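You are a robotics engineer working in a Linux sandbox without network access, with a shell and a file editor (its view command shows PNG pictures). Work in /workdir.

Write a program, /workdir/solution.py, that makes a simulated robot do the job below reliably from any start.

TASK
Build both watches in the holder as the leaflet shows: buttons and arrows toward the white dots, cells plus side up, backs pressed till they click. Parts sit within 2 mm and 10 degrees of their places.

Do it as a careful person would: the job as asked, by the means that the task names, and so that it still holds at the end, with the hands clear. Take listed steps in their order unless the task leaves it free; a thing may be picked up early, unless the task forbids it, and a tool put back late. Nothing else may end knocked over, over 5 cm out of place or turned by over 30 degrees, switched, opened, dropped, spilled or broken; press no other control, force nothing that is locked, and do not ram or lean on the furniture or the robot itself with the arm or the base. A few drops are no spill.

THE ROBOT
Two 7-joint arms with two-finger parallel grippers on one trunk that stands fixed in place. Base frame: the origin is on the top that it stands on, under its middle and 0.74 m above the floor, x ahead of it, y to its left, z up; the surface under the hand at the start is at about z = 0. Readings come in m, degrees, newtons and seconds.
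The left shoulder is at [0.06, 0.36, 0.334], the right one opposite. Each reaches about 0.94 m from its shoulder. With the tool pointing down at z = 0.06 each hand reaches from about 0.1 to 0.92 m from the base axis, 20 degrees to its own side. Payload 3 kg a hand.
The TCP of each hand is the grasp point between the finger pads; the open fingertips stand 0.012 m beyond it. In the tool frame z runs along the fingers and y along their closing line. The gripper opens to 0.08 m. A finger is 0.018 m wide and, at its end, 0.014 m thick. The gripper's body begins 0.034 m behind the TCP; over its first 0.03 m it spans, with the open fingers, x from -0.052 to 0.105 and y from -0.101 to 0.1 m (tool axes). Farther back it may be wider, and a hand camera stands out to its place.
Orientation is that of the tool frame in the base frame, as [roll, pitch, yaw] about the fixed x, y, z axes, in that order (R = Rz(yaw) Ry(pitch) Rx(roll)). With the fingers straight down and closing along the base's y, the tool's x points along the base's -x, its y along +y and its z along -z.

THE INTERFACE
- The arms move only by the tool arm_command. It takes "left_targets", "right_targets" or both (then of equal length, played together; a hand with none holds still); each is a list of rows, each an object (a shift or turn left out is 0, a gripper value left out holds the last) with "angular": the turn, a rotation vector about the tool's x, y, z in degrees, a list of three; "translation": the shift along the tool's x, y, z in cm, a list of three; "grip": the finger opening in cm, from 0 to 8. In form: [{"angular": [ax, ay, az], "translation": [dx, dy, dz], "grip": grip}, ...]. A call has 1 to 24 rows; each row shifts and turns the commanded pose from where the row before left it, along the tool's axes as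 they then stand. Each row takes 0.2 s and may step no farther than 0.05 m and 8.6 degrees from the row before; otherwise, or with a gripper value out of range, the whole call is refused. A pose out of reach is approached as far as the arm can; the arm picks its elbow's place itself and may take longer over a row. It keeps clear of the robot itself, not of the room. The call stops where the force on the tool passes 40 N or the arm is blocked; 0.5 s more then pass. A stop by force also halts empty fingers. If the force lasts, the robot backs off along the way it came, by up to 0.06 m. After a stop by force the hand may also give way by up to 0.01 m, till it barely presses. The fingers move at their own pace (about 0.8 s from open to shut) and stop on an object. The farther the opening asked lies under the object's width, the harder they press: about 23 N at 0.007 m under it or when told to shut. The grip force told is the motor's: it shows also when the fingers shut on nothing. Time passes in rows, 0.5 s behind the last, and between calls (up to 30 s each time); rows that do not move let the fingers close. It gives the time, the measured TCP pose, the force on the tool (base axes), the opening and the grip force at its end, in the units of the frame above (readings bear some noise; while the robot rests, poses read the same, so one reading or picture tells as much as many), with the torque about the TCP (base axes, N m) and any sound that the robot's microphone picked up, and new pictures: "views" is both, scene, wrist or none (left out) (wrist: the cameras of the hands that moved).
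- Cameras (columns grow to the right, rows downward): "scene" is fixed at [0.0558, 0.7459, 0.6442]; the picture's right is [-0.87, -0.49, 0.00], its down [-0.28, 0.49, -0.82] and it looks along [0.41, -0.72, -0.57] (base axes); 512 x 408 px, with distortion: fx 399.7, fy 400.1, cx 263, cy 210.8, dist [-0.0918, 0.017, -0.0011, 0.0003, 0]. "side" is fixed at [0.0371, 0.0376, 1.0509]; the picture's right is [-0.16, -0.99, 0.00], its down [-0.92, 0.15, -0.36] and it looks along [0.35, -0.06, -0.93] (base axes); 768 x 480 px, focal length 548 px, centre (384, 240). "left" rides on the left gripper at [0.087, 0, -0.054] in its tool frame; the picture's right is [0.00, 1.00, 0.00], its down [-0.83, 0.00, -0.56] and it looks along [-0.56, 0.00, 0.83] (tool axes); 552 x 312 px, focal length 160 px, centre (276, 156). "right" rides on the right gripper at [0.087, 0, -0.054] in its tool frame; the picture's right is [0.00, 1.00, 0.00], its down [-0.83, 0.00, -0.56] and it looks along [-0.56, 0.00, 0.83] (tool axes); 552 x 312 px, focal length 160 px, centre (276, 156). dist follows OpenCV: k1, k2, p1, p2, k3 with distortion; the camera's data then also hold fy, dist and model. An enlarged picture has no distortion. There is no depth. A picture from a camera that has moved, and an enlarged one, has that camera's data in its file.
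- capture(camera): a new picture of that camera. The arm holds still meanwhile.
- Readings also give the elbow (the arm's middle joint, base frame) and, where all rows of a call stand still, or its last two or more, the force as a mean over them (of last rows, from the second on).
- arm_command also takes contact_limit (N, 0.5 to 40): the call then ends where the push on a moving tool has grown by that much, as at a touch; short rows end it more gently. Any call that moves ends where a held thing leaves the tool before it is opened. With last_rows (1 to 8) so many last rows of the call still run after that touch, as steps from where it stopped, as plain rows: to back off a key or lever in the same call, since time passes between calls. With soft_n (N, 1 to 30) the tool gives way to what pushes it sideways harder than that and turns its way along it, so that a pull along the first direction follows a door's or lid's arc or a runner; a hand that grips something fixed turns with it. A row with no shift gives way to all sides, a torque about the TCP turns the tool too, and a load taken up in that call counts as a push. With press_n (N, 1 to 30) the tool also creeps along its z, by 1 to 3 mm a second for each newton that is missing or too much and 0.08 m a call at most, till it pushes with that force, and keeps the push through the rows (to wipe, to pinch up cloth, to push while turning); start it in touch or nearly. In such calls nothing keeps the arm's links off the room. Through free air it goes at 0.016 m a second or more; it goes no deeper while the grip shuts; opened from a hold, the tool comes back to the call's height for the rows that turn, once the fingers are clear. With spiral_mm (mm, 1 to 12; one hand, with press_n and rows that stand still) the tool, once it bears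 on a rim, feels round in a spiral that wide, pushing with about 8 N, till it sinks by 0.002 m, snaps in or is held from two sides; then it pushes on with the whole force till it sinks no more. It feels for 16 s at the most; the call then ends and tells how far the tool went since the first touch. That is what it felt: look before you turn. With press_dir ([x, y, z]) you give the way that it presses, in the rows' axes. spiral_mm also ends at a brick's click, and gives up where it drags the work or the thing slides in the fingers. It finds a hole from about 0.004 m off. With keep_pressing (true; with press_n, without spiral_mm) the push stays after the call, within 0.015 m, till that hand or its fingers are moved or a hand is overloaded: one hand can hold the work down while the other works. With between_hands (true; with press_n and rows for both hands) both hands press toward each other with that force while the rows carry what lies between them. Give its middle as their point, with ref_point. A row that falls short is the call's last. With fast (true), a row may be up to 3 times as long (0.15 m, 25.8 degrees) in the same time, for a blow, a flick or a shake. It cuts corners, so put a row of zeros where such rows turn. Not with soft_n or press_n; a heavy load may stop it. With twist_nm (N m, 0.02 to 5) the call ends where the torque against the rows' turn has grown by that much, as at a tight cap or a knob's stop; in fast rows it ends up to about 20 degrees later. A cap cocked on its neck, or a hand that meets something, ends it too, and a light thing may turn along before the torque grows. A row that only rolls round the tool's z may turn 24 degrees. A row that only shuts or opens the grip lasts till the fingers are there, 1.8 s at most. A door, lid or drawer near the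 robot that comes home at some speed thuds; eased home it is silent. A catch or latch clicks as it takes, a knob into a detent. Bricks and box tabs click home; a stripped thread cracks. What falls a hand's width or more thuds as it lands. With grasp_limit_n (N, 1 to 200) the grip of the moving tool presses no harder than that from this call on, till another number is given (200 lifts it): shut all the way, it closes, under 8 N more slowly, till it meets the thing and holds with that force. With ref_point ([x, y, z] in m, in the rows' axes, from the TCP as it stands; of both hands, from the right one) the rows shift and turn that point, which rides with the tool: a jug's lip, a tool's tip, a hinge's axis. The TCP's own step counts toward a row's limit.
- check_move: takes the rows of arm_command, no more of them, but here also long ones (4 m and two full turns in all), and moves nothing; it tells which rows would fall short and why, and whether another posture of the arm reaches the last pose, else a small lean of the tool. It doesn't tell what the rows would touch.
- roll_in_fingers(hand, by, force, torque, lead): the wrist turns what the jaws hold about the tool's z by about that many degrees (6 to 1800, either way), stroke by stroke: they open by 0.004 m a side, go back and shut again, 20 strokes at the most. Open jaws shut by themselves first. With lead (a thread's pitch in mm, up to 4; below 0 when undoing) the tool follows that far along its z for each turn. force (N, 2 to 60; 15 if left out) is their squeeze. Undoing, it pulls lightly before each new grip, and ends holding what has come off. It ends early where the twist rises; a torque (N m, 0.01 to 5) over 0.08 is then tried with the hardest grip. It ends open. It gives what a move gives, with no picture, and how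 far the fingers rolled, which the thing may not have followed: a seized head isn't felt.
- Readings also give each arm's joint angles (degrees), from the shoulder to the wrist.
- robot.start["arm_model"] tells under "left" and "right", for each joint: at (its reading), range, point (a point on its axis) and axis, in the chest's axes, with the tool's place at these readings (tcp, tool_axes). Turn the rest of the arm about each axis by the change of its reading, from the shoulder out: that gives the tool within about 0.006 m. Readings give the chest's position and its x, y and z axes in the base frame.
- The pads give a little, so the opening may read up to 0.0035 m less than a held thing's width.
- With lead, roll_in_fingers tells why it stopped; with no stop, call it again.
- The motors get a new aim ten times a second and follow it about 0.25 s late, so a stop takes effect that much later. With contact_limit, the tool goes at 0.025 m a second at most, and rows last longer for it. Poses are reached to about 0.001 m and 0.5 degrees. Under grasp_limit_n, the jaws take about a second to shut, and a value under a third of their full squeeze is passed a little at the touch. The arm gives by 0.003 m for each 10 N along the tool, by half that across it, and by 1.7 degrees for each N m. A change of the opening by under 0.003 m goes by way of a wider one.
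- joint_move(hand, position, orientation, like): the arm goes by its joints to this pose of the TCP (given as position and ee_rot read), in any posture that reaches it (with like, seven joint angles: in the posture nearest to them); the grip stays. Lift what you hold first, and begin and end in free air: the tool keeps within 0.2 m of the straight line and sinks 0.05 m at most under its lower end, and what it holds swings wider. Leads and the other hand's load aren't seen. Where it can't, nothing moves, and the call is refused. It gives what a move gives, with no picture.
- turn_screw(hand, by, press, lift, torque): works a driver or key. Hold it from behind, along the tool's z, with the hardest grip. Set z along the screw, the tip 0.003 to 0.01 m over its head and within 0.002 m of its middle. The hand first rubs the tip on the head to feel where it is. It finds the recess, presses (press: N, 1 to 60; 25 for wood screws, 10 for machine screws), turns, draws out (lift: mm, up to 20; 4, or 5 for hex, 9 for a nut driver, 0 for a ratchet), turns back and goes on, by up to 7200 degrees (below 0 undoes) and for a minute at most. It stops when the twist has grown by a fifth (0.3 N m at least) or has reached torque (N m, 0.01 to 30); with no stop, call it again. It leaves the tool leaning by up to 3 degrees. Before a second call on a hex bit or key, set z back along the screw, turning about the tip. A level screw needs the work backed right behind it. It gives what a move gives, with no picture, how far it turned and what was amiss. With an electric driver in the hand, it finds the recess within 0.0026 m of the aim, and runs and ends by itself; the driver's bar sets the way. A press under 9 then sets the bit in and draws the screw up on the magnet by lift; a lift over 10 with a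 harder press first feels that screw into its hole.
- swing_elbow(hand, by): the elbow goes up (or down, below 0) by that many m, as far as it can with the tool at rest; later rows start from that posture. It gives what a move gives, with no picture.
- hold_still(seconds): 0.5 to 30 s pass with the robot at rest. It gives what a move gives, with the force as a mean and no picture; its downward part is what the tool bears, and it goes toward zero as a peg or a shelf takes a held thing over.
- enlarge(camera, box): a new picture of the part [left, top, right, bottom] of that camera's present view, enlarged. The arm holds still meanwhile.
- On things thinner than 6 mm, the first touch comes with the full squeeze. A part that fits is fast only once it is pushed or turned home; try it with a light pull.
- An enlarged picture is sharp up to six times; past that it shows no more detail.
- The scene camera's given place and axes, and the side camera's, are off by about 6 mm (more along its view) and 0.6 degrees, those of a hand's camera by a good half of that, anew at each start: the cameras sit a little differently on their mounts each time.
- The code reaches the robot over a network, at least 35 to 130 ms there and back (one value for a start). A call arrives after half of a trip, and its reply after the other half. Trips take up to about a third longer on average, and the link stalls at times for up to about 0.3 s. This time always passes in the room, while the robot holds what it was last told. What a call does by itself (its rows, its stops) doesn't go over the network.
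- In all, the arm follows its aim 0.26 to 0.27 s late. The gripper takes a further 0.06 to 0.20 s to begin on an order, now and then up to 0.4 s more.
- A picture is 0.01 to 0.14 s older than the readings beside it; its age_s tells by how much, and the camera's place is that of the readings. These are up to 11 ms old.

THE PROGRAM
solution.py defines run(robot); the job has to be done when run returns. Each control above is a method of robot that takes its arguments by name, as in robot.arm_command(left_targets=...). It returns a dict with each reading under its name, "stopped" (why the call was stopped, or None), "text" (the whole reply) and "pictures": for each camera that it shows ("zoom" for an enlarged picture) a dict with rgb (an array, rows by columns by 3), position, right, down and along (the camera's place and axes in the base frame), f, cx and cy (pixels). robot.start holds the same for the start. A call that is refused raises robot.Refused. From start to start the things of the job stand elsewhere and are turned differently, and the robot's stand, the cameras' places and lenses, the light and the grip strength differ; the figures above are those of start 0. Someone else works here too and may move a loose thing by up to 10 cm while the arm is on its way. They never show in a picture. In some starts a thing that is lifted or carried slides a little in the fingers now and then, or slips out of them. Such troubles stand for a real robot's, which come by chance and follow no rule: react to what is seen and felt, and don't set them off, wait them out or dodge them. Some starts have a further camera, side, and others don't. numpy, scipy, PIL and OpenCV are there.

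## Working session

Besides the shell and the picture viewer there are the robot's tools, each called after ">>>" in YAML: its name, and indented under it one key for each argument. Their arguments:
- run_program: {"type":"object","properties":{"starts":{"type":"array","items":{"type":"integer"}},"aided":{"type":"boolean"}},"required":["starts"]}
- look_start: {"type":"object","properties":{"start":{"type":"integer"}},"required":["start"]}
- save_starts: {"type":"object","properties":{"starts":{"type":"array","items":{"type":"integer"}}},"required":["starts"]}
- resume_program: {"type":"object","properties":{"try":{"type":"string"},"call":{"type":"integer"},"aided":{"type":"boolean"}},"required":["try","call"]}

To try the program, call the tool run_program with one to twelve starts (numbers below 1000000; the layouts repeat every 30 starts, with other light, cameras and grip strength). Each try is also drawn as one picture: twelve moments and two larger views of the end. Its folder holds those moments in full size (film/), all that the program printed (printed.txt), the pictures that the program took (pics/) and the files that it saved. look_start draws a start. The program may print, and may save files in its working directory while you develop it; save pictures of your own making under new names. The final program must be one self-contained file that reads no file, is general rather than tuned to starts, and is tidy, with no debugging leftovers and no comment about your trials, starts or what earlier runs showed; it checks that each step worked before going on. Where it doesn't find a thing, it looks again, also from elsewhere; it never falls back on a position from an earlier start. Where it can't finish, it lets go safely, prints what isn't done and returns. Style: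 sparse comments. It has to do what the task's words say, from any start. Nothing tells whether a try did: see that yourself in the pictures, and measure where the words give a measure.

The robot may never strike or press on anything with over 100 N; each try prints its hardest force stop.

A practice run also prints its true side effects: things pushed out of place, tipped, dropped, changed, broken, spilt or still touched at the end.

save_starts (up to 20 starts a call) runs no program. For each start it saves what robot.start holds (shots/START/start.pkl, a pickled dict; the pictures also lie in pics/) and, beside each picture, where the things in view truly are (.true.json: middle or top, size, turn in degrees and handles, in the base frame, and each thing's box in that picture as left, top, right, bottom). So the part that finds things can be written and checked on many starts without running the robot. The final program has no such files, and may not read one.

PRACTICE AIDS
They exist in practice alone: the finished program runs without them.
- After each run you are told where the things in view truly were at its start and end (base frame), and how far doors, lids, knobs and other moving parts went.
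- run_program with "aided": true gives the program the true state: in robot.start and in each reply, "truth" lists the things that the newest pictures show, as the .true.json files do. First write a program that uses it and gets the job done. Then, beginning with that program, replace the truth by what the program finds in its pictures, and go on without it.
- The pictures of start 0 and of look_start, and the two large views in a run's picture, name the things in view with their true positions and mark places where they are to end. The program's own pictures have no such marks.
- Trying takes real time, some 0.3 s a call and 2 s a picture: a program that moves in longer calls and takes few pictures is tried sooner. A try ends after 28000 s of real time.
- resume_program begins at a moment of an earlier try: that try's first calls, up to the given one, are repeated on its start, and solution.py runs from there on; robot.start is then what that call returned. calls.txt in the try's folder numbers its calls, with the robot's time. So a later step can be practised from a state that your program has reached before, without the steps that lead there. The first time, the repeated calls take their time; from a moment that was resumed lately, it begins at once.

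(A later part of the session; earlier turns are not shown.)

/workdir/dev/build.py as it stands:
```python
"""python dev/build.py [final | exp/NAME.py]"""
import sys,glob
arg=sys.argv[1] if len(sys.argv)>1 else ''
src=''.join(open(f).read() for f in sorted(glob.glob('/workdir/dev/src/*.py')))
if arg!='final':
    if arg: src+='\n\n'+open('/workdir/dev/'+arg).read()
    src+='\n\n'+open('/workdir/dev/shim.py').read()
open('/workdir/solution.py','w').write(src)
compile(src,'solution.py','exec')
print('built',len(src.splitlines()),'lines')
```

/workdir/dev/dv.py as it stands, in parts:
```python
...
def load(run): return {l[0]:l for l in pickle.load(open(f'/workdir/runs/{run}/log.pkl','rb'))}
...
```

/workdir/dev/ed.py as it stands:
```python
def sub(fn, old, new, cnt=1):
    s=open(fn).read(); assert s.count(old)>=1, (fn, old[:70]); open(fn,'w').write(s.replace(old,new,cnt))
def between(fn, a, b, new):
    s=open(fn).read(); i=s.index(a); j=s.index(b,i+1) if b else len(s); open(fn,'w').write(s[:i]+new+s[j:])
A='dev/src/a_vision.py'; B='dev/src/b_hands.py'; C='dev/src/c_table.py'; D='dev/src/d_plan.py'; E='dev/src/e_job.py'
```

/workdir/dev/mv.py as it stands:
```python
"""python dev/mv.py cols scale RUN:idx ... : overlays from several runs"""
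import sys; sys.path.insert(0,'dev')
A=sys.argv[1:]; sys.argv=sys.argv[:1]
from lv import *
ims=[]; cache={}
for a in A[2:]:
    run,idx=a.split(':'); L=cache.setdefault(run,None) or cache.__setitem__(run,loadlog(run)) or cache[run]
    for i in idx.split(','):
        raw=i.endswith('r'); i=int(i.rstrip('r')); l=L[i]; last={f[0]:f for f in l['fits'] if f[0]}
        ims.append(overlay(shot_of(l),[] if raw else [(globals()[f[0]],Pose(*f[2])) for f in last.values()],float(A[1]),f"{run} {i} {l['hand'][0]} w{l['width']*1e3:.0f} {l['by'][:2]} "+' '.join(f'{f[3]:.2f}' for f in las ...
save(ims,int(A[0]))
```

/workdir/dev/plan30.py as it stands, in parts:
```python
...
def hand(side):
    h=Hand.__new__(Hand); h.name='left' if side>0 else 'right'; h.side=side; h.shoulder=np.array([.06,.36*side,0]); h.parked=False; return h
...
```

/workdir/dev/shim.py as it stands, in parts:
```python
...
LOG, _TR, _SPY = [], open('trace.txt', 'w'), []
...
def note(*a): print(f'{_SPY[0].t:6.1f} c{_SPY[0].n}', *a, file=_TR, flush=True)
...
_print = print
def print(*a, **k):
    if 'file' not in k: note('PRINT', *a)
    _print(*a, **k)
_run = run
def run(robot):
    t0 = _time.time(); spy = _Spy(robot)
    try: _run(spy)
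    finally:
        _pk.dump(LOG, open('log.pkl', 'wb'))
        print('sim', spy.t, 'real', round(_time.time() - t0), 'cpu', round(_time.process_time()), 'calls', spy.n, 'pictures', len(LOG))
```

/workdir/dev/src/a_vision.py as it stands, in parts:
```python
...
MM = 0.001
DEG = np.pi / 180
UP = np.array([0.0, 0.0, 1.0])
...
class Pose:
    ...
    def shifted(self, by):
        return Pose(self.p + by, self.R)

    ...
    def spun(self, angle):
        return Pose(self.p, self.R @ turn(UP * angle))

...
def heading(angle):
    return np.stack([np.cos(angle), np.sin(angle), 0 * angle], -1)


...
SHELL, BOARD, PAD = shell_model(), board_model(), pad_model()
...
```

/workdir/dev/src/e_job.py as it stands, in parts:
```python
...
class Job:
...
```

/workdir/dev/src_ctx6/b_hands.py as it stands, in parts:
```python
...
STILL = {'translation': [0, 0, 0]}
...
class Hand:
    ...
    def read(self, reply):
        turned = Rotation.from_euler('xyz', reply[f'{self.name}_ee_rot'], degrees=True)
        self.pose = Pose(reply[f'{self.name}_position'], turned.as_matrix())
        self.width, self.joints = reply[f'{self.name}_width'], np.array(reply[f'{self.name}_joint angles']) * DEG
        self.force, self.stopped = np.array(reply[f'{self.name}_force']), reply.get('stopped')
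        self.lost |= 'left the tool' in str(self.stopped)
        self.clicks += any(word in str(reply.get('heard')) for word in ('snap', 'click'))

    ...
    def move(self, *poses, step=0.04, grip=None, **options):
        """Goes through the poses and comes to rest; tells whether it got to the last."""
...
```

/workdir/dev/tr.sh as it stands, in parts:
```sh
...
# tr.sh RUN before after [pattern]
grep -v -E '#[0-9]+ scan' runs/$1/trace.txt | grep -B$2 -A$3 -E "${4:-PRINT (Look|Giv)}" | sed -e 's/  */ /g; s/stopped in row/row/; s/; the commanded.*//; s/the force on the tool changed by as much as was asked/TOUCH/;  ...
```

```bash
cd /workdir && cat > dev/exp/inject.py <<'EOF'
# ---- fault injection (dev only)
import sys as _s
P_DROP, P_OFF, WHERE = 0.45, 0.0, ('pick', 'deliver', 'deliver', 'deliver', 'put')
_rng, _arm = [None], [None]
_cmd = Hand.command
def _stack():
    f = _s._getframe(2); out = []
    while f: out.append(f.f_code.co_name); f = f.f_back
    return out
def _command(self, rows, **options):
    st = _stack()
    if _arm[0] and self.load and not self.lost and 'grip' not in st and 'set_aside' not in st and 'survey' not in st and 'release' not in st and _arm[0] in st and len(rows) > 2:
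        k = int(_rng[0].integers(1, len(rows)))
        _arm[0] = None
        rows = [dict(r) for r in rows[:k + 2]]
        rows[k - 1]['grip'] = min(8, self.width * 100 + 0.8)
        _cmd(self, rows + [STILL] * 2, **options)
        _cmd(self, [{'grip': 0}] * 2)
        self.lost, self.stopped = True, 'the held thing left the tool'
        note('INJECT drop', self.load.model.name, self.pose.p * 1000)
        return False
    return _cmd(self, rows, **options)
Hand.command = _command
_pick = Job.pick
def _ipick(self, part, yaw, lean):
    if _rng[0] is None: _rng[0] = np.random.default_rng(int(abs(self.hand.robot.start['left_position'][0] + self.hand.robot.start['right_force'][0] * 7) * 1e5) + SEED)
    _arm[0] = _rng[0].choice(WHERE) if _rng[0].random() < P_DROP else None
    return _pick(self, part, yaw, lean)
Job.pick = _ipick
_put = Job.put
def _iput(self, watch, yaw):
    ok = _put(self, watch, yaw)
    if ok and _rng[0].random() < P_OFF:
        d = heading(np.array(_rng[0].random() * 7)) * _rng[0].uniform(1.5, 6) * MM
        a = _rng[0].normal() * 10 * DEG * self.hand.load.model.keyed
        pose = self.hand.pose.shifted(UP * (5 if self.hand.load.model is SHELL else 2) * MM)
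        self.hand.move(pose, pose.shifted(d).spun(a), step=0.003, contact_limit=3)
        note('INJECT off', self.hand.load.model.name, d * 1000, f'{a/DEG:.0f}')
    return ok
Job.put = _iput
SEED = 0
EOF
python - <<'EOF'
import sys; sys.path.insert(0,'dev')
from ed import *
sub('dev/shim.py',"    _print(*a, **k)\n","    if not str(a[0]).startswith('Looking'): _print(*a, **k)\n".replace("if not str(a[0]).startswith('Looking')","if 'file' in k or not str(a[0]).startswith('Looking')"))
sub('dev/shim.py',"        _pk.dump(LOG, open('log.pkl', 'wb'))\n","        _pk.dump(LOG, open('log.pkl', 'wb'))\n        print('mishaps', open('trace.txt').read().count('PRINT Looking'))\n")
EOF
python dev/build.py exp/inject.py; df -h /workdir | tail -1; du -sh runs
```

```text
built 1413 lines
/dev/vda        252G  4.6G   77G   6% /
3.0G	runs
```

>>> run_program:
  starts: [26,30,33,36,39,42,45,48]
  aided: true

```text
start 26: the program ran to its end; ended at 93 s after 94 calls; force stops 0; side effects: none; picture: runs/022_start26/film.png
truly, at the start (base frame, m): twin case holder middle [0.152, 0.067, 0.013], turned -180.0 degrees; teal watch shell middle [0.426, 0.076, 0.007], turned 6.0 degrees; green display board middle [0.365, -0.103, 0.014], turned -69.0 degrees; white spacer ring middle [0.299, -0.099, 0.015], turned -94.0 degrees; coin cell middle [0.237, -0.095, 0.015], turned -94.0 degrees; orange watch shell middle [0.275, 0.36, 0.011], turned 108.0 degrees; green display board middle [0.361, -0.171, 0.014], turned -114.0 degrees; white spacer ring middle [0.295, -0.167, 0.015], turned -94.0 degrees; coin cell middle [0.233, -0.163, 0.015], turned -54.0 degrees; steel back cover middle [0.343, 0.27, 0.015], turned -87.0 degrees; steel back cover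 middle [0.247, 0.265, 0.015], turned -87.0 degrees; watch leaflet middle [0.609, 0.092, 0.133], turned -90.0 degrees; movement tray middle [0.297, -0.133, 0.006], turned -94.0 degrees; case tray middle [0.293, 0.304, 0.006], turned -87.0 degrees
truly, at the end (base frame, m): twin case holder middle [0.152, 0.067, 0.013], turned -180.0 degrees; teal watch shell middle [0.371, 0.15, 0.007], turned 5.0 degrees; green display board middle [0.365, -0.103, 0.014], turned -69.0 degrees; white spacer ring middle [0.299, -0.099, 0.015], turned -94.0 degrees; coin cell middle [0.237, -0.095, 0.015], turned -94.0 degrees; orange watch shell middle [0.275, 0.36, 0.011], turned 108.0 degrees; green display board middle [0.361, -0.171, 0.014], turned -114.0 degrees; white spacer ring middle [0.295, -0.167, 0.015], turned -94.0 degrees; coin cell middle [0.233, -0.163, 0.015], turned -54.0 degrees; steel back cover middle [0.343, 0.27, 0.015], turned -87.0 degrees; steel back cover middle [0.247, 0.265, 0.015], turned -87.0 degrees; case tray middle [0.293, 0.304, 0.006], turned -87.0 degrees
Giving up: the rows must be a list of 1 to 24 entries.
Not done: shell of the orange watch, shell of the teal watch, board of the orange watch, board of the teal watch, ring of the orange watch, ring of the teal watch, cell of the orange watch, cell of the teal watch, back of the orange watch, back of the teal watch.
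mishaps 1
sim 93.0 real 148 cpu 29 calls 93 pictures 58

start 30: the program ran to its end; ended at 694 s after 646 calls; force stops 0; side effects: none; picture: runs/022_start30/film.png
truly, at the start (base frame, m): twin case holder middle [0.314, 0.032, 0.013], turned 43.0 degrees; teal watch shell middle [0.386, 0.271, 0.011], turned -81.0 degrees; green display board middle [0.411, -0.147, 0.014], turned -67.0 degrees; white spacer ring middle [0.345, -0.146, 0.015], turned -92.0 degrees; coin cell middle [0.283, -0.144, 0.015], turned -92.0 degrees; orange watch shell middle [0.317, 0.356, 0.007], turned -90.0 degrees; green display board middle [0.41, -0.215, 0.014], turned -112.0 degrees; white spacer ring middle [0.343, -0.214, 0.015], turned -92.0 degrees; coin cell middle [0.281, -0.212, 0.015], turned -52.0 degrees; steel back cover middle [0.387, 0.204, 0.015], turned -89.0 degrees; steel back cover middle [0.291, 0.203, 0.015], turned -89.0 degrees; watch leaflet middle [0.622, -0.09, 0.133], turned -94.0 degrees; movement tray middle [0.344, -0.18, 0.006], turned -92.0 degrees; case tray middle [0.338, 0.239, 0.006], turned -89.0 degrees
truly, at the end (base frame, m): twin case holder middle [0.314, 0.032, 0.013], turned 43.0 degrees; teal watch shell middle [0.283, 0.003, 0.025], turned 44.0 degrees; green display board middle [0.281, 0.001, 0.022], turned 43.0 degrees; white spacer ring middle [0.281, 0.002, 0.026], turned -92.0 degrees; coin cell middle [0.312, -0.081, 0.003], turned 120.0 degrees; orange watch shell middle [0.347, 0.063, 0.025], turned 43.0 degrees; green display board middle [0.345, 0.062, 0.022], turned 44.0 degrees; white spacer ring middle [0.346, 0.062, 0.026], turned -91.0 degrees; coin cell middle [0.281, 0.001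, 0.026], turned -51.0 degrees; steel back cover middle [0.387, 0.204, 0.015], turned -89.0 degrees; steel back cover middle [0.291, 0.203, 0.015], turned -89.0 degrees
Giving up: no grip on the cell works.
Not done: cell of the orange watch, back of the orange watch, back of the teal watch.
mishaps 7
sim 694.4 real 958 cpu 198 calls 646 pictures 351

start 33: the program ran to its end; ended at 2077 s after 1564 calls; force stops 3, the hardest at 40 N; side effects: none; picture: runs/022_start33/film.png
truly, at the start (base frame, m): twin case holder middle [0.368, 0.017, 0.013], turned -111.0 degrees; teal watch shell middle [0.278, 0.396, 0.007], turned 62.0 degrees; green display board middle [0.406, -0.15, 0.014], turned -65.0 degrees; white spacer ring middle [0.34, -0.151, 0.015], turned -90.0 degrees; coin cell middle [0.278, -0.151, 0.015], turned -90.0 degrees; orange watch shell middle [0.425, 0.369, 0.007], turned 82.0 degrees; green display board middle [0.406, -0.218, 0.014], turned -110.0 degrees; white spacer ring middle [0.34, -0.219, 0.015], turned -90.0 degrees; coin cell middle [0.278, -0.219, 0.015], turned -50.0 degrees; steel back cover middle [0.388, 0.209, 0.015], turned -90.0 degrees; steel back cover middle [0.292, 0.209, 0.015], turned -90.0 degrees; watch leaflet middle [0.624, 0.05, 0.133], turned -82.0 degrees; movement tray middle [0.34, -0.185, 0.006], turned -90.0 degrees; case tray middle [0.34, 0.245, 0.006], turned -90.0 degrees
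truly, at the end (base frame, m): twin case holder middle [0.368, 0.017, 0.013], turned -111.0 degrees; teal watch shell middle [0.384, 0.057, 0.025], turned -111.0 degrees; green display board middle [0.385, 0.059, 0.022], turned -114.0 degrees; white spacer ring middle [0.373, -0.129, 0.017], turned -92.0 degrees; coin cell middle [0.373, -0.129, 0.017], turned -91.0 degrees; orange watch shell middle [0.373, -0.131, 0.016], turned -112.0 degrees; green display board middle [0.374, -0.129, 0.012], turned -111.0 degrees; white spacer ring middle [0.385, 0.058, 0.026], turned -90.0 degrees; coin cell middle [0.384, 0.058, 0.026], turned -24.0 degrees; steel back cover middle [0.393, 0.134, 0.003], turned 59.0 degrees; steel back cover middle [0.384, 0.058, 0.033], turned -90.0 degrees
Giving up: the right hand did not get through: stopped in row 7 (right hand): the held thing left the tool; the commanded pose is now the measured one.
Not done: back of the orange watch.
mishaps 18
sim 2077.4 real 2251 cpu 380 calls 1564 pictures 733

start 36: the program ran to its end; ended at 632 s after 523 calls; force stops 0; side effects: none; picture: runs/022_start36/film.png
truly, at the start (base frame, m): twin case holder middle [0.369, 0.091, 0.013], turned 175.0 degrees; teal watch shell middle [0.145, 0.134, 0.007], turned 88.0 degrees; green display board middle [0.402, -0.142, 0.014], turned -62.0 degrees; white spacer ring middle [0.337, -0.147, 0.015], turned -87.0 degrees; coin cell middle [0.275, -0.151, 0.015], turned -87.0 degrees; orange watch shell middle [0.336, -0.014, 0.007], turned -57.0 degrees; green display board middle [0.407, -0.21, 0.014], turned -107.0 degrees; white spacer ring middle [0.341, -0.215, 0.015], turned -87.0 degrees; coin cell middle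 [0.279, -0.218, 0.015], turned -47.0 degrees; steel back cover middle [0.388, 0.209, 0.015], turned -90.0 degrees; steel back cover middle [0.292, 0.209, 0.015], turned -90.0 degrees; watch leaflet middle [0.634, -0.062, 0.133], turned -84.0 degrees; movement tray middle [0.339, -0.181, 0.006], turned -87.0 degrees; case tray middle [0.34, 0.245, 0.006], turned -90.0 degrees
truly, at the end (base frame, m): twin case holder middle [0.369, 0.091, 0.013], turned 175.0 degrees; teal watch shell middle [0.413, 0.087, 0.025], turned 176.0 degrees; green display board middle [0.415, 0.087, 0.022], turned 176.0 degrees; white spacer ring middle [0.325, 0.094, 0.026], turned -87.0 degrees; coin cell middle [0.325, 0.093, 0.026], turned -87.0 degrees; orange watch shell middle [0.323, 0.094, 0.025], turned 175.0 degrees; green display board middle [0.326, 0.094, 0.022], turned 173.0 degrees; white spacer ring middle [0.414, 0.088, 0.026], turned -86.0 degrees; coin cell middle [0.414, 0.087, 0.026], turned -46.0 degrees; steel back cover middle [0.414, 0.087, 0.033], turned -69.0 degrees; steel back cover middle [0.325, 0.094, 0.033], turned -90.0 degrees
Both watches are built.
mishaps 5
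sim 632.1 real 791 cpu 95 calls 523 pictures 221

start 39: the program ran to its end; ended at 890 s after 720 calls; force stops 0; side effects: none; picture: runs/022_start39/film.png
truly, at the start (base frame, m): twin case holder middle [0.197, -0.018, 0.013], turned -5.0 degrees; teal watch shell middle [0.475, 0.005, 0.007], turned -178.0 degrees; green display board middle [0.406, -0.15, 0.014], turned -65.0 degrees; white spacer ring middle [0.34, -0.151, 0.015], turned -90.0 degrees; coin cell middle [0.278, -0.151, 0.015], turned -90.0 degrees; orange watch shell middle [0.375, 0.43, 0.007], turned -173.0 degrees; green display board middle [0.406, -0.218, 0.014], turned -110.0 degrees; white spacer ring middle [0.34, -0.219, 0.015], turned -90.0 degrees; coin cell middle [0.278, -0.219, 0.015], turned -50.0 degrees; steel back cover middle [0.388, 0.209, 0.015], turned -90.0 degrees; steel back cover middle [0.292, 0.209, 0.015], turned -90.0 degrees; watch leaflet middle [0.639, -0.03, 0.133], turned -94.0 degrees; case tray middle [0.34, 0.245, 0.006], turned -90.0 degrees; movement tray middle [0.34, -0.185, 0.006], turned -90.0 degrees
truly, at the end (base frame, m): twin case holder middle [0.197, -0.018, 0.013], turned -5.0 degrees; teal watch shell middle [0.153, -0.014, 0.025], turned -6.0 degrees; green display board middle [0.15, -0.014, 0.022], turned -5.0 degrees; white spacer ring middle [0.241, -0.023, 0.026], turned -90.0 degrees; coin cell middle [0.241, -0.023, 0.026], turned -91.0 degrees; orange watch shell middle [0.243, -0.022, 0.025], turned -6.0 degrees; green display board middle [0.24, -0.022, 0.022], turned -6.0 degrees; white spacer ring middle [0.152, -0.014, 0.026], turned -110.0 degrees; coin cell middle [0.151, -0.014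, 0.026], turned -96.0 degrees; steel back cover middle [0.151, -0.014, 0.033], turned -89.0 degrees; steel back cover middle [0.241, -0.022, 0.033], turned -92.0 degrees
Both watches are built.
mishaps 8
sim 889.5 real 1060 cpu 157 calls 720 pictures 335

start 42: the program ran to its end; ended at 903 s after 722 calls; force stops 0; side effects: none; picture: runs/022_start42/film.png
truly, at the start (base frame, m): twin case holder middle [0.337, 0.079, 0.013], turned 82.0 degrees; teal watch shell middle [0.368, 0.334, 0.011], turned 15.0 degrees; green display board middle [0.356, -0.098, 0.014], turned -62.0 degrees; white spacer ring middle [0.29, -0.103, 0.015], turned -87.0 degrees; coin cell middle [0.228, -0.106, 0.015], turned -87.0 degrees; orange watch shell middle [0.179, 0.13, 0.007], turned -154.0 degrees; green display board middle [0.36, -0.166, 0.014], turned -107.0 degrees; white spacer ring middle [0.294, -0.171, 0.015], turned -87.0 degrees; coin cell middle [0.232, -0.174, 0.015], turned -47.0 degrees; steel back cover middle [0.35, 0.26, 0.015], turned -85.0 degrees; steel back cover middle [0.255, 0.252, 0.015], turned -85.0 degrees; watch leaflet middle [0.569, 0.141, 0.133], turned -86.0 degrees; movement tray middle [0.292, -0.137, 0.006], turned -87.0 degrees; case tray middle [0.3, 0.292, 0.006], turned -85.0 degrees
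truly, at the end (base frame, m): twin case holder middle [0.337, 0.079, 0.013], turned 82.0 degrees; teal watch shell middle [0.332, 0.035, 0.025], turned 82.0 degrees; green display board middle [0.332, 0.032, 0.022], turned 83.0 degrees; white spacer ring middle [0.332, 0.034, 0.026], turned -86.0 degrees; coin cell middle [0.332, 0.034, 0.026], turned -87.0 degrees; orange watch shell middle [0.345, 0.125, 0.025], turned 83.0 degrees; green display board middle [0.345, 0.122, 0.022], turned 83.0 degrees; white spacer ring middle [0.345, 0.124, 0.026], turned -87.0 degrees; coin cell middle [0.346, 0.124, 0.026], turned -47.0 degrees; steel back cover middle [0.345, 0.124, 0.033], turned -83.0 degrees; steel back cover middle [0.332, 0.034, 0.033], turned -85.0 degrees; case tray middle [0.3, 0.292, 0.006], turned -85.0 degrees
Both watches are built.
mishaps 6
sim 902.7 real 1073 cpu 142 calls 722 pictures 323

start 45: the program ran to its end; ended at 950 s after 764 calls; force stops 0; side effects: none; picture: runs/022_start45/film.png
truly, at the start (base frame, m): twin case holder middle [0.22, -0.016, 0.013], turned -171.0 degrees; teal watch shell middle [0.368, 0.237, 0.011], turned -72.0 degrees; green display board middle [0.351, -0.198, 0.014], turned -63.0 degrees; white spacer ring middle [0.286, -0.201, 0.015], turned -88.0 degrees; coin cell middle [0.224, -0.203, 0.015], turned -88.0 degrees; orange watch shell middle [0.367, 0.018, 0.007], turned 65.0 degrees; green display board middle [0.354, -0.266, 0.014], turned -108.0 degrees; white spacer ring middle [0.288, -0.269, 0.015], turned -88.0 degrees; coin cell middle [0.226, -0.271, 0.015], turned -48.0 degrees; steel back cover middle [0.338, 0.159, 0.015], turned -90.0 degrees; steel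 back cover middle [0.242, 0.159, 0.015], turned -90.0 degrees; watch leaflet middle [0.595, 0.043, 0.133], turned -86.0 degrees
truly, at the end (base frame, m): twin case holder middle [0.22, -0.016, 0.013], turned -171.0 degrees; teal watch shell middle [0.264, -0.01, 0.025], turned -171.0 degrees; green display board middle [0.266, -0.009, 0.022], turned -170.0 degrees; white spacer ring middle [0.175, -0.024, 0.026], turned -147.0 degrees; coin cell middle [0.265, -0.01, 0.026], turned -88.0 degrees; orange watch shell middle [0.174, -0.024, 0.025], turned -171.0 degrees; green display board middle [0.177, -0.024, 0.022], turned -170.0 degrees; white spacer ring middle [0.265, -0.01, 0.026], turned -102.0 degrees; coin cell middle [0.176, -0.024, 0.026], turned -53.0 degrees; steel back cover middle [0.176, -0.024, 0.033], turned -134.0 degrees; steel back cover middle [0.265, -0.01, 0.033], turned -90.0 degrees
Both watches are built.
mishaps 8
sim 949.6 real 1161 cpu 154 calls 764 pictures 338

start 48: the program ran to its end; ended at 600 s after 477 calls; force stops 0; side effects: none; picture: runs/022_start48/film.png
truly, at the start (base frame, m): twin case holder middle [0.267, -0.001, 0.013], turned -14.0 degrees; teal watch shell middle [0.393, 0.109, 0.007], turned 140.0 degrees; green display board middle [0.406, -0.15, 0.014], turned -65.0 degrees; white spacer ring middle [0.34, -0.151, 0.015], turned -90.0 degrees; coin cell middle [0.278, -0.151, 0.015], turned -90.0 degrees; orange watch shell middle [0.436, -0.02, 0.007], turned 128.0 degrees; green display board middle [0.406, -0.218, 0.014], turned -110.0 degrees; white spacer ring middle [0.34, -0.219, 0.015], turned -90.0 degrees; coin cell middle [0.278, -0.219, 0.015], turned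 -50.0 degrees; steel back cover middle [0.388, 0.209, 0.015], turned -90.0 degrees; steel back cover middle [0.292, 0.209, 0.015], turned -90.0 degrees; watch leaflet middle [0.633, 0.101, 0.133], turned -95.0 degrees; movement tray middle [0.34, -0.185, 0.006], turned -90.0 degrees
truly, at the end (base frame, m): twin case holder middle [0.267, -0.001, 0.013], turned -14.0 degrees; teal watch shell middle [0.224, 0.01, 0.025], turned -15.0 degrees; green display board middle [0.309, -0.011, 0.022], turned -13.0 degrees; white spacer ring middle [0.31, -0.012, 0.026], turned -89.0 degrees; coin cell middle [0.31, -0.012, 0.026], turned -87.0 degrees; orange watch shell middle [0.312, -0.012, 0.025], turned -16.0 degrees; green display board middle [0.221, 0.01, 0.022], turned -15.0 degrees; white spacer ring middle [0.222, 0.01, 0.026], turned -90.0 degrees; coin cell middle [0.222, 0.01, 0.026], turned -50.0 degrees; steel back cover middle [0.223, 0.01, 0.033], turned -89.0 degrees; steel back cover middle [0.311, -0.012, 0.033], turned -78.0 degrees
Both watches are built.
mishaps 4
sim 600.0 real 737 cpu 81 calls 477 pictures 195
```

```bash
cd /workdir
cat > dev/ev.sh <<'EOF'
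#!/bin/bash
# ev.sh RUN : main events
grep -E "${2:-GRIP|SET_ASIDE|CENTRE|TAMP|STRAIGHT|PRINT|SHORT|STOPPED|INJECT|INSPECT}" runs/$1/trace.txt | grep -v "force on the tool changed" | sed -e 's/  */ /g; s/\[ /[/g; s/PRINT Looking again:/!!/; s/stopped in row/row/; s/; the commanded.*//; s/ None / /; s/hand did not get through//; s/the held thing left the tool/SLIP/' | cut -c1-${W:-120}
EOF
chmod +x dev/ev.sh; tail -8 runs/022_start26/trace.txt | cut -c1-170; tail -5 runs/022_start26/calls.txt | cut -c1-200; echo; dev/ev.sh 022_start30 | tail -42 | head -16
```

```text
  83.7 c89   move r set_aside<withdraw False [369.9 150.4  22.1] y5 err [-0.1  0.4  3.8] w45.7 F [-1.   0.5 -0.1]
  86.8 c91   move r rise<release True [369.  149.6  75.1] y5 err [-1.  -0.8  0.1] w52.4 F [ 0.  -0.5  0. ]
  86.8 c92   #57 hunt<see shell [369.1 150.2  -0. ] y4.8 t[ 0.3 -0. ] 0.98 moved [-0.5 -0.2 -0. ]
  86.8 c92 SET_ASIDE 
  93.0 c93   move r travel<park True [ 355.6 -565.2  330.7] y0 err [0.6 0.8 0.7] w80.0 F [-0.4  0.3  0. ] q [-12 -36 -21 151 -14  64 -23]
  93.0 c93 PRINT Not done: shell of the orange watch, shell of the teal watch, board of the orange watch, board of the teal watch, ring of the orange watch, ring of the t
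  93.0 c93 PRINT mishaps 1
  93.0 c93 PRINT sim 93.0 real 148 cpu 29 calls 93 pictures 58
89 83.7 s arm_command
90 84.9 s arm_command
91 86.8 s arm_command
92 86.8 s enlarge
93 93.0 s arm_command

 687.3 c625 GRIP cell [48. -285.3 -14.3] y-3.9 t[28.2 12.9] cost 9868.2 left yaw -85 lean -27
 687.3 c626 SHORT ["left hand would fall short: row 2, 3, 4 (row 2: the arm would meet the robot's body; short by 0.316 
 687.3 c626 GRIP cell [48. -285.3 -14.3] y-3.9 t[28.2 12.9] cost 9880.2 left yaw -85 lean -27
 687.3 c627 SHORT ["left hand would fall short: row 2, 3, 4 (row 2: the arm would meet the robot's body; short by 0.316 
 687.3 c627 GRIP cell [48. -285.3 -14.3] y-3.9 t[28.2 12.9] cost 9892.2 left yaw -85 lean -27
 687.3 c628 SHORT ["left hand would fall short: row 2, 3, 4 (row 2: the arm would meet the robot's body; short by 0.316 
 687.3 c628 GRIP cell [48. -285.3 -14.3] y-3.9 t[28.2 12.9] cost 9904.2 left yaw -85 lean -27
 687.3 c629 SHORT ["left hand would fall short: row 2, 3, 4 (row 2: the arm would meet the robot's body; short by 0.316 
 687.3 c629 GRIP cell [48. -285.3 -14.3] y-3.9 t[28.2 12.9] cost 9916.2 left yaw -85 lean -27
 687.3 c630 SHORT ["left hand would fall short: row 2, 3, 4 (row 2: the arm would meet the robot's body; short by 0.316 
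 687.3 c630 GRIP cell [48. -285.3 -14.3] y-3.9 t[28.2 12.9] cost 9928.2 left yaw -85 lean -27
 687.3 c631 SHORT ["left hand would fall short: row 2, 3, 4 (row 2: the arm would meet the robot's body; short by 0.316 
 687.3 c631 GRIP cell [48. -285.3 -14.3] y-3.9 t[28.2 12.9] cost 9940.2 left yaw -85 lean -27
 687.3 c632 SHORT ["left hand would fall short: row 2, 3, 4 (row 2: the arm would meet the robot's body; short by 0.316 
 687.3 c632 GRIP cell [48. -285.3 -14.3] y-3.9 t[28.2 12.9] cost 9952.2 left yaw -85 lean -27
 687.3 c633 SHORT ["left hand would fall short: row 2, 3, 4 (row 2: the arm would meet the robot's body; short by 0.316 
```

```bash
cd /workdir && dev/ev.sh 022_start26 | head -12; grep -B4 "Giving up" runs/022_start26/trace.txt | cut -c1-170; echo; W=250 dev/ev.sh 022_start30 "INJECT|PRINT|SURVEY|INSPECT" | tail -14; grep -E "scan.*cell" runs/022_start30/trace.txt | tail -22 | sed -e 's/  */ /g; s/\[ /[/g; s/moved.*//' 
```

```text
 22.0 c32 GRIP shell teal [423.8 76.8 -1.8] y6.3 t[0.3 0. ] cost 2.8 right yaw -40 lean 0
 30.2 c35 !! the shell is not where it was.
 55.1 c72 GRIP shell teal [459. 135.6 -1. ] y4.9 t[0.4 -0.5] cost 1.5 right yaw 5 lean 0
 74.9 c84 PRINT Giving up: the rows must be a list of 1 to 24 entries.
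 86.8 c92 SET_ASIDE 
 93.0 c93 PRINT Not done: shell of the orange watch, shell of the teal watch, board of the orange watch, board of the te
 93.0 c93 PRINT mishaps 1
 93.0 c93 PRINT sim 93.0 real 148 cpu 29 calls 93 pictures 58
  69.3 c79   move r lower<pick True [460.9 135.5  25.7] y5 err [0.5 0.1 0.3] w55.8 F [0.6 0.2 0.3]
  70.7 c80   move r lower<pick True [460.8 135.6  22.4] y5 err [ 0.4  0.2 -0. ] w55.8 F [0.4 0.  0.5]
  74.9 c82   move r rise<pick True [460.6 135.6  75. ] y5 err [-0.2  0.   0. ] w45.7 F [ 0.2  0.5 -0.6]
  74.9 c83   #56 see_load<pick shell [460.3 135.6  52.6] y4.7 t[ 0.3 -0.1] 0.97 moved [ 0.2  0.2 -0.1]
  74.9 c84 PRINT Giving up: the rows must be a list of 1 to 24 entries.

 474.8 c412 INSPECT orange cell seated None
 478.0 c415 !! the cell is not where it was.
 533.4 c474 SURVEY missing ['cell'] leaflet [521.6 -82.5 0. ] y-4.0 t[0. 0.] back[388 205 11] back[292 203 11] cell[316 -78 -12] cell[285 178 23] cell[371 170 33] cell[50 -284 -11] cell[356 182 43]
 540.6 c477 INSPECT orange cell seated None
 544.0 c480 !! the cell is not where it was.
 601.8 c541 SURVEY missing ['cell'] leaflet [521.6 -82.5 0. ] y-4.0 t[0. 0.] back[388 205 11] back[292 203 11] cell[316 -78 -12] cell[286 177 23] cell[276 191 22] cell[371 193 12]
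 610.0 c544 INSPECT orange cell seated None
 613.6 c547 !! the cell is not where it was.
 673.0 c610 SURVEY missing ['cell'] leaflet [521.6 -82.5 0. ] y-4.0 t[0. 0.] back[389 205 12] back[292 204 11] cell[378 206 -14] cell[316 -78 -14] cell[284 167 36] cell[372 170 33] cell[48 -285 -14] cell[358 183 41]
 681.8 c613 INSPECT orange cell seated None
 687.3 c644 PRINT Giving up: no grip on the cell works.
 694.4 c646 PRINT Not done: cell of the orange watch, back of the orange watch, back of the teal watch.
 694.4 c646 PRINT mishaps 7
 694.4 c646 PRINT sim 694.4 real 958 cpu 198 calls 646 pictures 351
 563.5 c507 #278 scan<survey cell [285.7 176.8 22.9] y-2.4 t[8.4 25.7] 0.67 
 563.5 c508 #279 scan<survey cell [50.1 -284.4 -11.5] y-2.7 t[17.1 16.3] 0.58 
 563.5 c509 #280 scan<survey cell [387.6 207.5 -12. ] y-0.0 t[-1.1 0.3] 0.62 
 581.0 c523 #289 scan<survey cell [381.6 212.3 2. ] y0.6 t[12.1 10.1] 0.57 
 581.0 c524 #290 scan<survey cell [292.5 212.4 -1.8] y0.7 t[-4.3 -0.1] 0.56 
 589.7 c531 #295 scan<survey cell [276.1 191. 21.7] y-1.2 t[16. 16.9] 0.66 
 589.7 c532 #296 scan<survey cell [371.4 192.9 11.5] y-5.6 t[26.9 20.8] 0.68 
 589.7 c533 #297 scan<survey cell [62.7 266. 21.8] y-1.9 t[7.5 18.5] 0.51 
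 601.8 c541 #302 scan<survey cell [313.4 -82.5 3.8] y1.6 t[-0.1 6.3] 0.79 
 623.1 c559 #312 scan<survey cell [282. 204.3 6.8] y-0.1 t[1.1 -4.6] 0.62 
 623.1 c560 #313 scan<survey cell [378.1 206.3 -14.4] y0.3 t[30.6 1.9] 0.66 
 630.7 c567 #318 scan<survey cell [595.8 87.8 4.4] y1.2 t[-19.6 16.8] 0.54 
 636.5 c575 #324 scan<survey cell [618.6 -157.3 -3.3] y0.0 t[0.9 -0.6] 0.83 
 636.5 c576 #325 scan<survey cell [316.1 -77.8 -14. ] y0.0 t[-0.3 0.3] 0.88 
 636.5 c577 #326 scan<survey cell [284.1 167.2 35.8] y-2.5 t[9.7 25.2] 0.65 
 636.5 c578 #327 scan<survey cell [371.7 170.4 33.5] y-3.2 t[10.6 27.4] 0.66 
 636.5 c579 #328 scan<survey cell [48. -285.3 -14.3] y-3.9 t[28.2 12.9] 0.63 
 654.5 c593 #337 scan<survey cell [290. 210. 0.1] y1.3 t[3.2 -28.7] 0.63 
 661.6 c600 #342 scan<survey cell [357.6 182.8 41.2] y-7.0 t[25.3 19.9] 0.70 
 661.6 c601 #343 scan<survey cell [271.4 184.7 38.6] y-2.7 t[19.7 16.2] 0.59 
 661.6 c602 #344 scan<survey cell [59. 281.1 -6.2] y-0.0 t[-0.1 -0.4] 0.46 
 673.0 c610 #349 scan<survey cell [313.3 -84. 5.4] y-1.1 t[-1.8 6.8] 0.78 
```

```bash
cd /workdir && W=150 dev/ev.sh 022_start30 "INJECT|PRINT L|GRIP cell|see<fetch|hunt<see cell" | sed -n '8,34p' | cut -c1-110; grep -n "hunt<see cell" runs/022_start30/trace.txt | tail -5 | cut -c1-100; python dev/mv.py 3 0.7 022_start30:325r,349r,326r
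```

```text
 257.1 c205 #88 hunt<see cell [281.9 -121.8 0.2] y-0.0 t[-1.5 -0.3] 0.81 moved [-2.1 1.8 11.1]
 273.6 c214 INJECT drop cell [283.4 2. 75.8]
 276.2 c217 !! the cell is not in the teal watch.
 295.9 c249 GRIP cell [315.6 -82.3 -11.9] y-0.0 t[-0.2 -0.6] cost 1.1 right yaw 90 lean 0
 303.9 c252 #116 hunt<see cell [312.7 -80.2 -1.1] y-0.0 t[-1. -0.3] 0.65 moved [-2.9 2.1 10.8]
 303.9 c252 #116 hunt<see cell [312.3 -76.3 -4.8] y-0.2 t[-3.7 7.3] 0.73 moved [-0.5 2.4 -2.4]
 303.9 c252 #116 hunt<see cell [310.9 -67.2 -15.8] y0.3 t[-12.9 2.4] 0.58 moved [0.1 -1.6 2. ]
 303.9 c252 #116 hunt<see cell [312.4 -78.9 -1.1] y0.2 t[6.8 7.7] 0.57 moved [0.5 4.7 -6.4]
 303.9 c252 #116 hunt<see cell [311.8 -81.5 4.3] y-0.1 t[18. -0.7] 0.51 moved [-0. -0. 0.3]
 303.9 c252 #116 hunt<see cell [312.7 -79.9 -0.9] y-0.4 t[-5.6 9.4] 0.65 moved [0.4 -3.6 3.8]
 303.9 c252 #116 hunt<see cell [312.6 -79.7 -0.8] y0.0 t[-3.9 10. ] 0.65 moved [0.2 -3.4 3.9]
 303.9 c252 #116 hunt<see cell [312.6 -79.3 -1.1] y-3.4 t[-0.4 8.2] 0.71 moved [0.2 -3. 3.7]
 303.9 c252 #116 hunt<see cell [312.8 -80.4 -0.7] y-0.3 t[-6.1 5.8] 0.70 moved [0.5 -4.1 4. ]
 303.9 c252 #116 hunt<see cell [312.5 -79.7 -0.9] y-1.8 t[-1.8 6.1] 0.62 moved [0.2 -3.4 3.9]
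 303.9 c252 #116 hunt<see cell [312.7 -76.2 -5. ] y-0.3 t[-0.1 6.4] 0.69 moved [0.3 0.1 -0.2]
 303.9 c252 #116 hunt<see cell [312.3 -76.5 -4.9] y-0.6 t[-5.1 3.4] 0.66 moved [-0. -0.2 -0.2]
 303.9 c252 #116 hunt<see cell [312.7 -80.3 -0.6] y-0.5 t[-1.9 4.7] 0.61 moved [0.3 -4. 4.2]
 303.9 c252 #116 hunt<see cell [312.7 -80.5 -0.3] y-0.4 t[0.5 3.5] 0.68 moved [0.3 -4.2 4.4]
 303.9 c252 #116 hunt<see cell [312.4 -76.3 -4.7] y-0.2 t[-3.3 7.3] 0.71 moved [0. -0. 0.1]
 303.9 c252 !! the cell is not where it was.
 370.7 c319 GRIP cell [283.9 -214.5 -5.8] y0.0 t[-0.4 0.9] cost 0.9 left yaw -15 lean 0
 386.2 c324 #162 hunt<see cell [280.8 -212.2 12.7] y-0.0 t[0.4 -0.1] 1.02 moved [-3.1 2.3 18.5]
 411.7 c345 GRIP cell [314.3 -80.2 -14.8] y0.0 t[0. 0.] cost 0.9 left yaw -5 lean 0
 414.0 c348 #170 hunt<see cell [312.4 -80.8 -0.5] y-0.0 t[0.2 1. ] 0.68 moved [-1.8 -0.6 14.3]
 414.0 c348 #170 hunt<see cell [317.4 -80.6 -7.5] y-0.6 t[-8. 1.1] 0.55 moved [-3.8 -0.3 5.1]
 414.0 c348 #170 hunt<see cell [321.4 -80.3 -13. ] y1.7 t[-10.3 3.3] 0.55 moved [-0.4 0.1 0.3]
 414.0 c348 #170 hunt<see cell [312.2 -80.8 -0.2] y1.5 t[-0.6 0. ] 0.72 moved [-0.4 -0. 0.5]
473: 613.6 c547   #304 hunt<see cell [292.8 185.1  29.5] y-1.5 t[ -9.6 -25.5] 0.58 moved [-1.4 -2.4 
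474: 613.6 c547   #304 hunt<see cell [294.5 188.4  25.8] y-1.3 t[-12.8 -27.9] 0.54 moved [ 0.3  0.9 
475: 613.6 c547   #304 hunt<see cell [294.1 187.7  26.6] y-1.5 t[-10.9 -26.9] 0.51 moved [-0.1  0.1 
476: 613.6 c547   #304 hunt<see cell [292.9 185.2  29.5] y-2.1 t[ -9.6 -27.9] 0.55 moved [-1.3 -2.3 
477: 613.6 c547   #304 hunt<see cell [292.5 184.5  30. ] y-0.2 t[ -7.9 -23.9] 0.51 moved [-0.1 -0.1 
```

View /workdir/view/a.png

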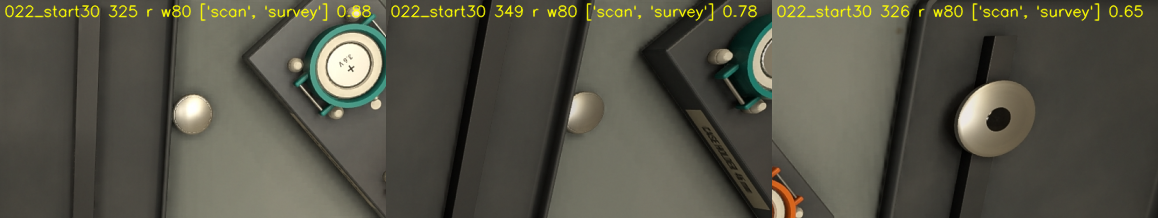

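```bash
cd /workdir && W=135 dev/ev.sh 022_start33 "GRIP|SET_ASIDE|CENTRE|TAMP|PRINT|STOPPED|INJECT|INSPECT" | awk '$1>560' | head -48
```

```text
 560.3 c446 !! the cell is not where it was.
 584.6 c476 GRIP cell [383.7 -182.8 -11.6] y-0.0 t[-0.5 -0.2] cost 0.2 right yaw 75 lean 0
 608.2 c488 INJECT drop cell [412.6 -51.2 78.1]
 608.2 c488 !! the right : SLIP.
 632.7 c521 GRIP cell [397.5 -120.7 -8.5] y0.0 t[-0.1 0.3] cost 0.2 right yaw 85 lean 0
 650.8 c530 STOPPED row 1 (right hand): the force on the tool passed its limit at 40 N (the readings are from after the stop)
 668.8 c539 !! the cell is not where it was.
 696.5 c569 GRIP cell [399.9 -117.7 -4.1] y-0.0 t[0.1 0.1] cost 0.5 right yaw 0 lean 0
 711.0 c576 GRIP cell [399.3 -118.1 3.9] y-0.0 t[0.2 0. ] cost 1.0 right yaw 20 lean 0
 719.3 c583 GRIP cell [399. -118.1 4. ] y-0.0 t[0.4 0.3] cost 1.1 right yaw -20 lean 0
 728.3 c590 GRIP cell [399. -118.3 3.8] y-0.0 t[0.2 -0.1] cost 1.6 right yaw 85 lean 0
 747.5 c602 INJECT drop cell [414.9 -47.4 74.4]
 747.5 c602 !! the right : SLIP.
 769.7 c631 GRIP cell [393.8 -85.3 -14.2] y0.0 t[-0.1 0.6] cost 1.4 right yaw -15 lean 0
 782.7 c636 GRIP cell [395.3 -84. -0.6] y-0.0 t[-0. -0.2] cost 1.6 right yaw 110 lean 0
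 792.3 c641 GRIP cell [395. -82.9 -1.9] y-0.0 t[-0.1 1.7] cost 2.5 left yaw -35 lean 0
 806.7 c647 GRIP cell [395.6 -84.3 -0.4] y-0.0 t[-0.4 0.2] cost 1.9 left yaw 5 lean 0
 814.2 c652 GRIP cell [395.6 -83.6 -0.3] y-0.0 t[-0.2 -0.3] cost 4.8 left yaw -90 lean 0
 822.6 c657 GRIP cell [395.3 -84.3 0.1] y0.0 t[0.5 -0.7] cost 6.9 right yaw 25 lean 0
 836.9 c663 GRIP cell [395.3 -83.7 -0.5] y0.0 t[1.4 0.5] cost 8.5 right yaw 70 lean 0
 844.2 c668 GRIP cell [395.3 -83.7 -0.5] y0.0 t[0.9 -0.2] cost 10.0 right yaw 45 lean 0
 851.3 c673 GRIP cell [395.2 -83.9 -0.1] y0.0 t[1.4 0.3] cost 13.6 right yaw -15 lean 0
 859.2 c678 GRIP cell [395.2 -84.1 -0.2] y0.0 t[1.5 0.6] cost 13.7 right yaw 110 lean 0
 868.8 c683 GRIP cell [395.1 -82.9 -2.1] y0.0 t[0.1 1.3] cost 14.6 left yaw -50 lean 0
 883.3 c689 GRIP cell [395.5 -84.4 -0.2] y0.0 t[-0.3 0.3] cost 13.9 left yaw 5 lean 0
 891.3 c694 GRIP cell [395.8 -83.8 -0.1] y0.0 t[0. -0.2] cost 16.8 left yaw -90 lean 0
 900.0 c699 GRIP cell [395. -84.3 0.1] y0.0 t[0.5 -0.3] cost 18.9 right yaw 25 lean 0
 914.2 c705 GRIP cell [395.2 -83.9 -0.3] y0.0 t[1.3 0.9] cost 20.4 right yaw 70 lean 0
 921.5 c710 GRIP cell [395.2 -83.7 -0.3] y0.0 t[0.9 1.7] cost 22.1 right yaw 45 lean 0
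 928.5 c715 GRIP cell [394.9 -84. -0.1] y0.0 t[1.5 0.8] cost 25.6 right yaw -15 lean 0
 936.6 c720 GRIP cell [395. -83.8 -0.1] y0.0 t[1.4 0.4] cost 25.6 right yaw 110 lean 0
 946.3 c725 GRIP cell [394.8 -81.7 -3.6] y0.0 t[0.4 0.9] cost 26.4 left yaw -50 lean 0
 960.9 c731 GRIP cell [395.3 -84.5 -0.1] y0.0 t[0. 0.1] cost 25.9 left yaw 5 lean 0
 968.7 c736 GRIP cell [395.8 -83.7 -0.2] y0.0 t[-0.1 -0.1] cost 28.8 left yaw -90 lean 0
 977.2 c741 GRIP cell [395. -84.4 -0. ] y0.0 t[0.6 -0.4] cost 31.0 right yaw 25 lean 0
 991.7 c747 GRIP cell [394.7 -84.1 0.2] y0.0 t[1.7 0.9] cost 32.4 right yaw 70 lean 0
 998.9 c752 GRIP cell [395.1 -84.2 0. ] y0.0 t[1.1 0.8] cost 33.7 right yaw 45 lean 0
1005.9 c757 GRIP cell [395.1 -84. 0.2] y0.0 t[1.4 1.3] cost 37.6 right yaw -15 lean 0
1014.0 c762 GRIP cell [395.2 -83.7 -0.1] y0.0 t[1.6 1. ] cost 37.7 right yaw 110 lean 0
1023.7 c767 GRIP cell [394.6 -82.3 -2.7] y0.0 t[0.7 2.2] cost 38.5 left yaw -50 lean 0
1038.8 c773 GRIP cell [395.6 -84.7 -0.6] y0.1 t[0. 0.7] cost 37.9 left yaw 5 lean 0
1046.8 c778 GRIP cell [395.7 -83.9 -0.2] y0.1 t[0.4 0.6] cost 40.8 left yaw -90 lean 0
1055.2 c783 GRIP cell [395. -84.3 -0.1] y0.1 t[0.7 -0.1] cost 42.9 right yaw 25 lean 0
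1069.6 c789 !! no grip on the cell works.
1091.8 c819 GRIP cell [393.8 -84.2 -12.2] y0.0 t[0. 0.] cost 44.4 right yaw 70 lean 0
1104.4 c824 GRIP cell [395.4 -83.7 -0.5] y-0.0 t[0.8 0.6] cost 45.8 right yaw 45 lean 0
1111.5 c829 GRIP cell [395.2 -84. -0.1] y-0.0 t[1.8 0.6] cost 49.8 right yaw 110 lean 0
1119.8 c834 GRIP cell [394.8 -83.2 -1.7] y-0.0 t[2.1 1.8] cost 50.2 right yaw -15 lean 0
```

```bash
cd /workdir && t() { awk -v a=$2 -v b=$3 '$1>=a && $1<=b' runs/$1/trace.txt | grep -v -E 'hunt<|scan<|pad_b' | sed -e 's/  */ /g; s/stopped in row/row/; s/; the commanded.*//; s/the force on the tool changed by as much as was asked/TOUCH/; s/ move / /; s/\[ /[/g' | cut -c1-140; }; declare -f t > dev/t.sh; t 022_start33 640 656; echo; t 022_start33 774 783; echo; W=135 dev/ev.sh 022_start33 "SET_ASIDE|CENTRE|TAMP|PRINT|STOPPED|INJECT|INSPECT" | awk '$1>1100' | head -22
```

```text
 641.0 c523 r travel<fetch True [399.2 -120.1 74.3] y85 err [1.7 0.6 -0.7] w35.5 F [-0.2 0. -0.4] q [-9 15 38 151 -30 19 -28]
 644.4 c525 r pick<_ipick True [400.1 -118.8 25.5] y85 err [0.9 -1.5 1.3] w35.5 F [0.2 0.4 0.4]
 644.4 c526 #263 see<pick cell [399.2 -117.8 4. ] y-0.0 t[0. 0.2] 1.11 moved [0. -0.6 1. ]
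 646.9 c527 r lower<pick True [398.8 -117.8 17.3] y85 err [-0.4 0. 0.6] w35.5 F [0. 0.3 0.8]
 648.3 c528 r lower<pick True [399. -117. 20.1] y85 err [-0.2 0.8 0.4] w35.5 F [0.3 0.4 0.3]
 649.8 c529 r lower<pick True [399.4 -117. 16.4] y85 err [0.2 0.8 -0.3] w35.5 F [0.2 -0.6 -0.7]
 650.8 c530 STOPPED row 1 (right hand): the force on the tool passed its limit at 40 N (the readings are from after the stop)
 652.6 c531 r rise<pick True [398.5 -117. 74.5] y85 err [-0.9 0. -0.5] w32.2 F [0.9 0.2 0. ]
 652.6 c532 #264 see_load<pick cell [403. -122. 60.8] y-0.1 t[-0.7 0.1] 0.17 moved [4.7 -4.2 -1.2]

 777.9 c633 r travel<fetch True [394.1 -86.5 73.8] y-15 err [0.3 -1.2 -1.2] w35.0 F [-1. -0.8 0.4] q [-58 -53 107 143 77 51 4]
 781.2 c635 STOPPED row 4 (right hand): TOUCH
 781.2 c635 r pick<_ipick False [395.4 -84. 24.5] y-15 err [0.1 0. 4. ] w35.0 F [-0.4 -0.6 0.4]
 782.7 c636 r rise<pick True [394.6 -84. 73.1] y-15 err [-0.8 0. -1.9] w35.0 F [-0.6 -0.1 0.1]
 782.7 c636 GRIP cell None [395.3 -84. -0.6] y-0.0 t[-0. -0.2] cost 1.6 right yaw 110 lean 0

1270.4 c912 STOPPED row 3 (right hand): the force on the tool passed its limit at 40 N (the readings are from after the stop)
1349.5 c954 STOPPED row 3 (right hand): the force on the tool passed its limit at 40 N (the readings are from after the stop)
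1390.9 c976 !! no grip on the cell works.
1443.2 c1024 INSPECT teal cell [2.3 0.9 3.9] y-0.0 t[0.2 -0.1] seated True
1468.7 c1040 INJECT drop back [385.8 56.6 75.4]
1471.6 c1043 INSPECT teal back [-1.2 -3.8 14. ] y0.1 t[0.2 -0.2] seated False
1495.3 c1053 !! the back has left the fingers.
1549.0 c1110 INSPECT orange back [0.7 -3.2 14. ] y111.2 t[-0.4 -0. ] seated False
1572.4 c1118 !! the back has left the fingers.
1628.0 c1179 INSPECT orange back [1.1 -3. 13.8] y-0.0 t[-0. -0.1] seated False
1646.8 c1185 !! the back is not where it was.
1698.7 c1240 INSPECT orange back [1. -2.8 13.8] y-0.2 t[-0.2 -0.1] seated False
1701.5 c1243 INSPECT teal back [2.3 -3.6 13.7] y111.2 t[-0.2 -0.1] seated False
1727.1 c1253 !! the back has left the fingers.
1780.8 c1310 INSPECT orange back [1.2 -3.1 13.8] y-0.1 t[-0.1 -0. ] seated False
1783.7 c1313 INSPECT teal back [2.3 -3.4 13.6] y0.0 t[0. -0.3] seated False
1790.4 c1318 !! the back is not where it was.
1846.8 c1376 INSPECT orange back [1.9 -3.6 15.3] y109.6 t[-0.2 0.6] seated False
1854.7 c1379 INSPECT teal back seated None
1875.2 c1389 STOPPED row 6 (right hand): SLIP
1875.2 c1389 !! the back has left the fingers.
1927.8 c1446 INSPECT orange back [1.3 -3.2 13.9] y-0.1 t[-0.2 -0. ] seated False
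```

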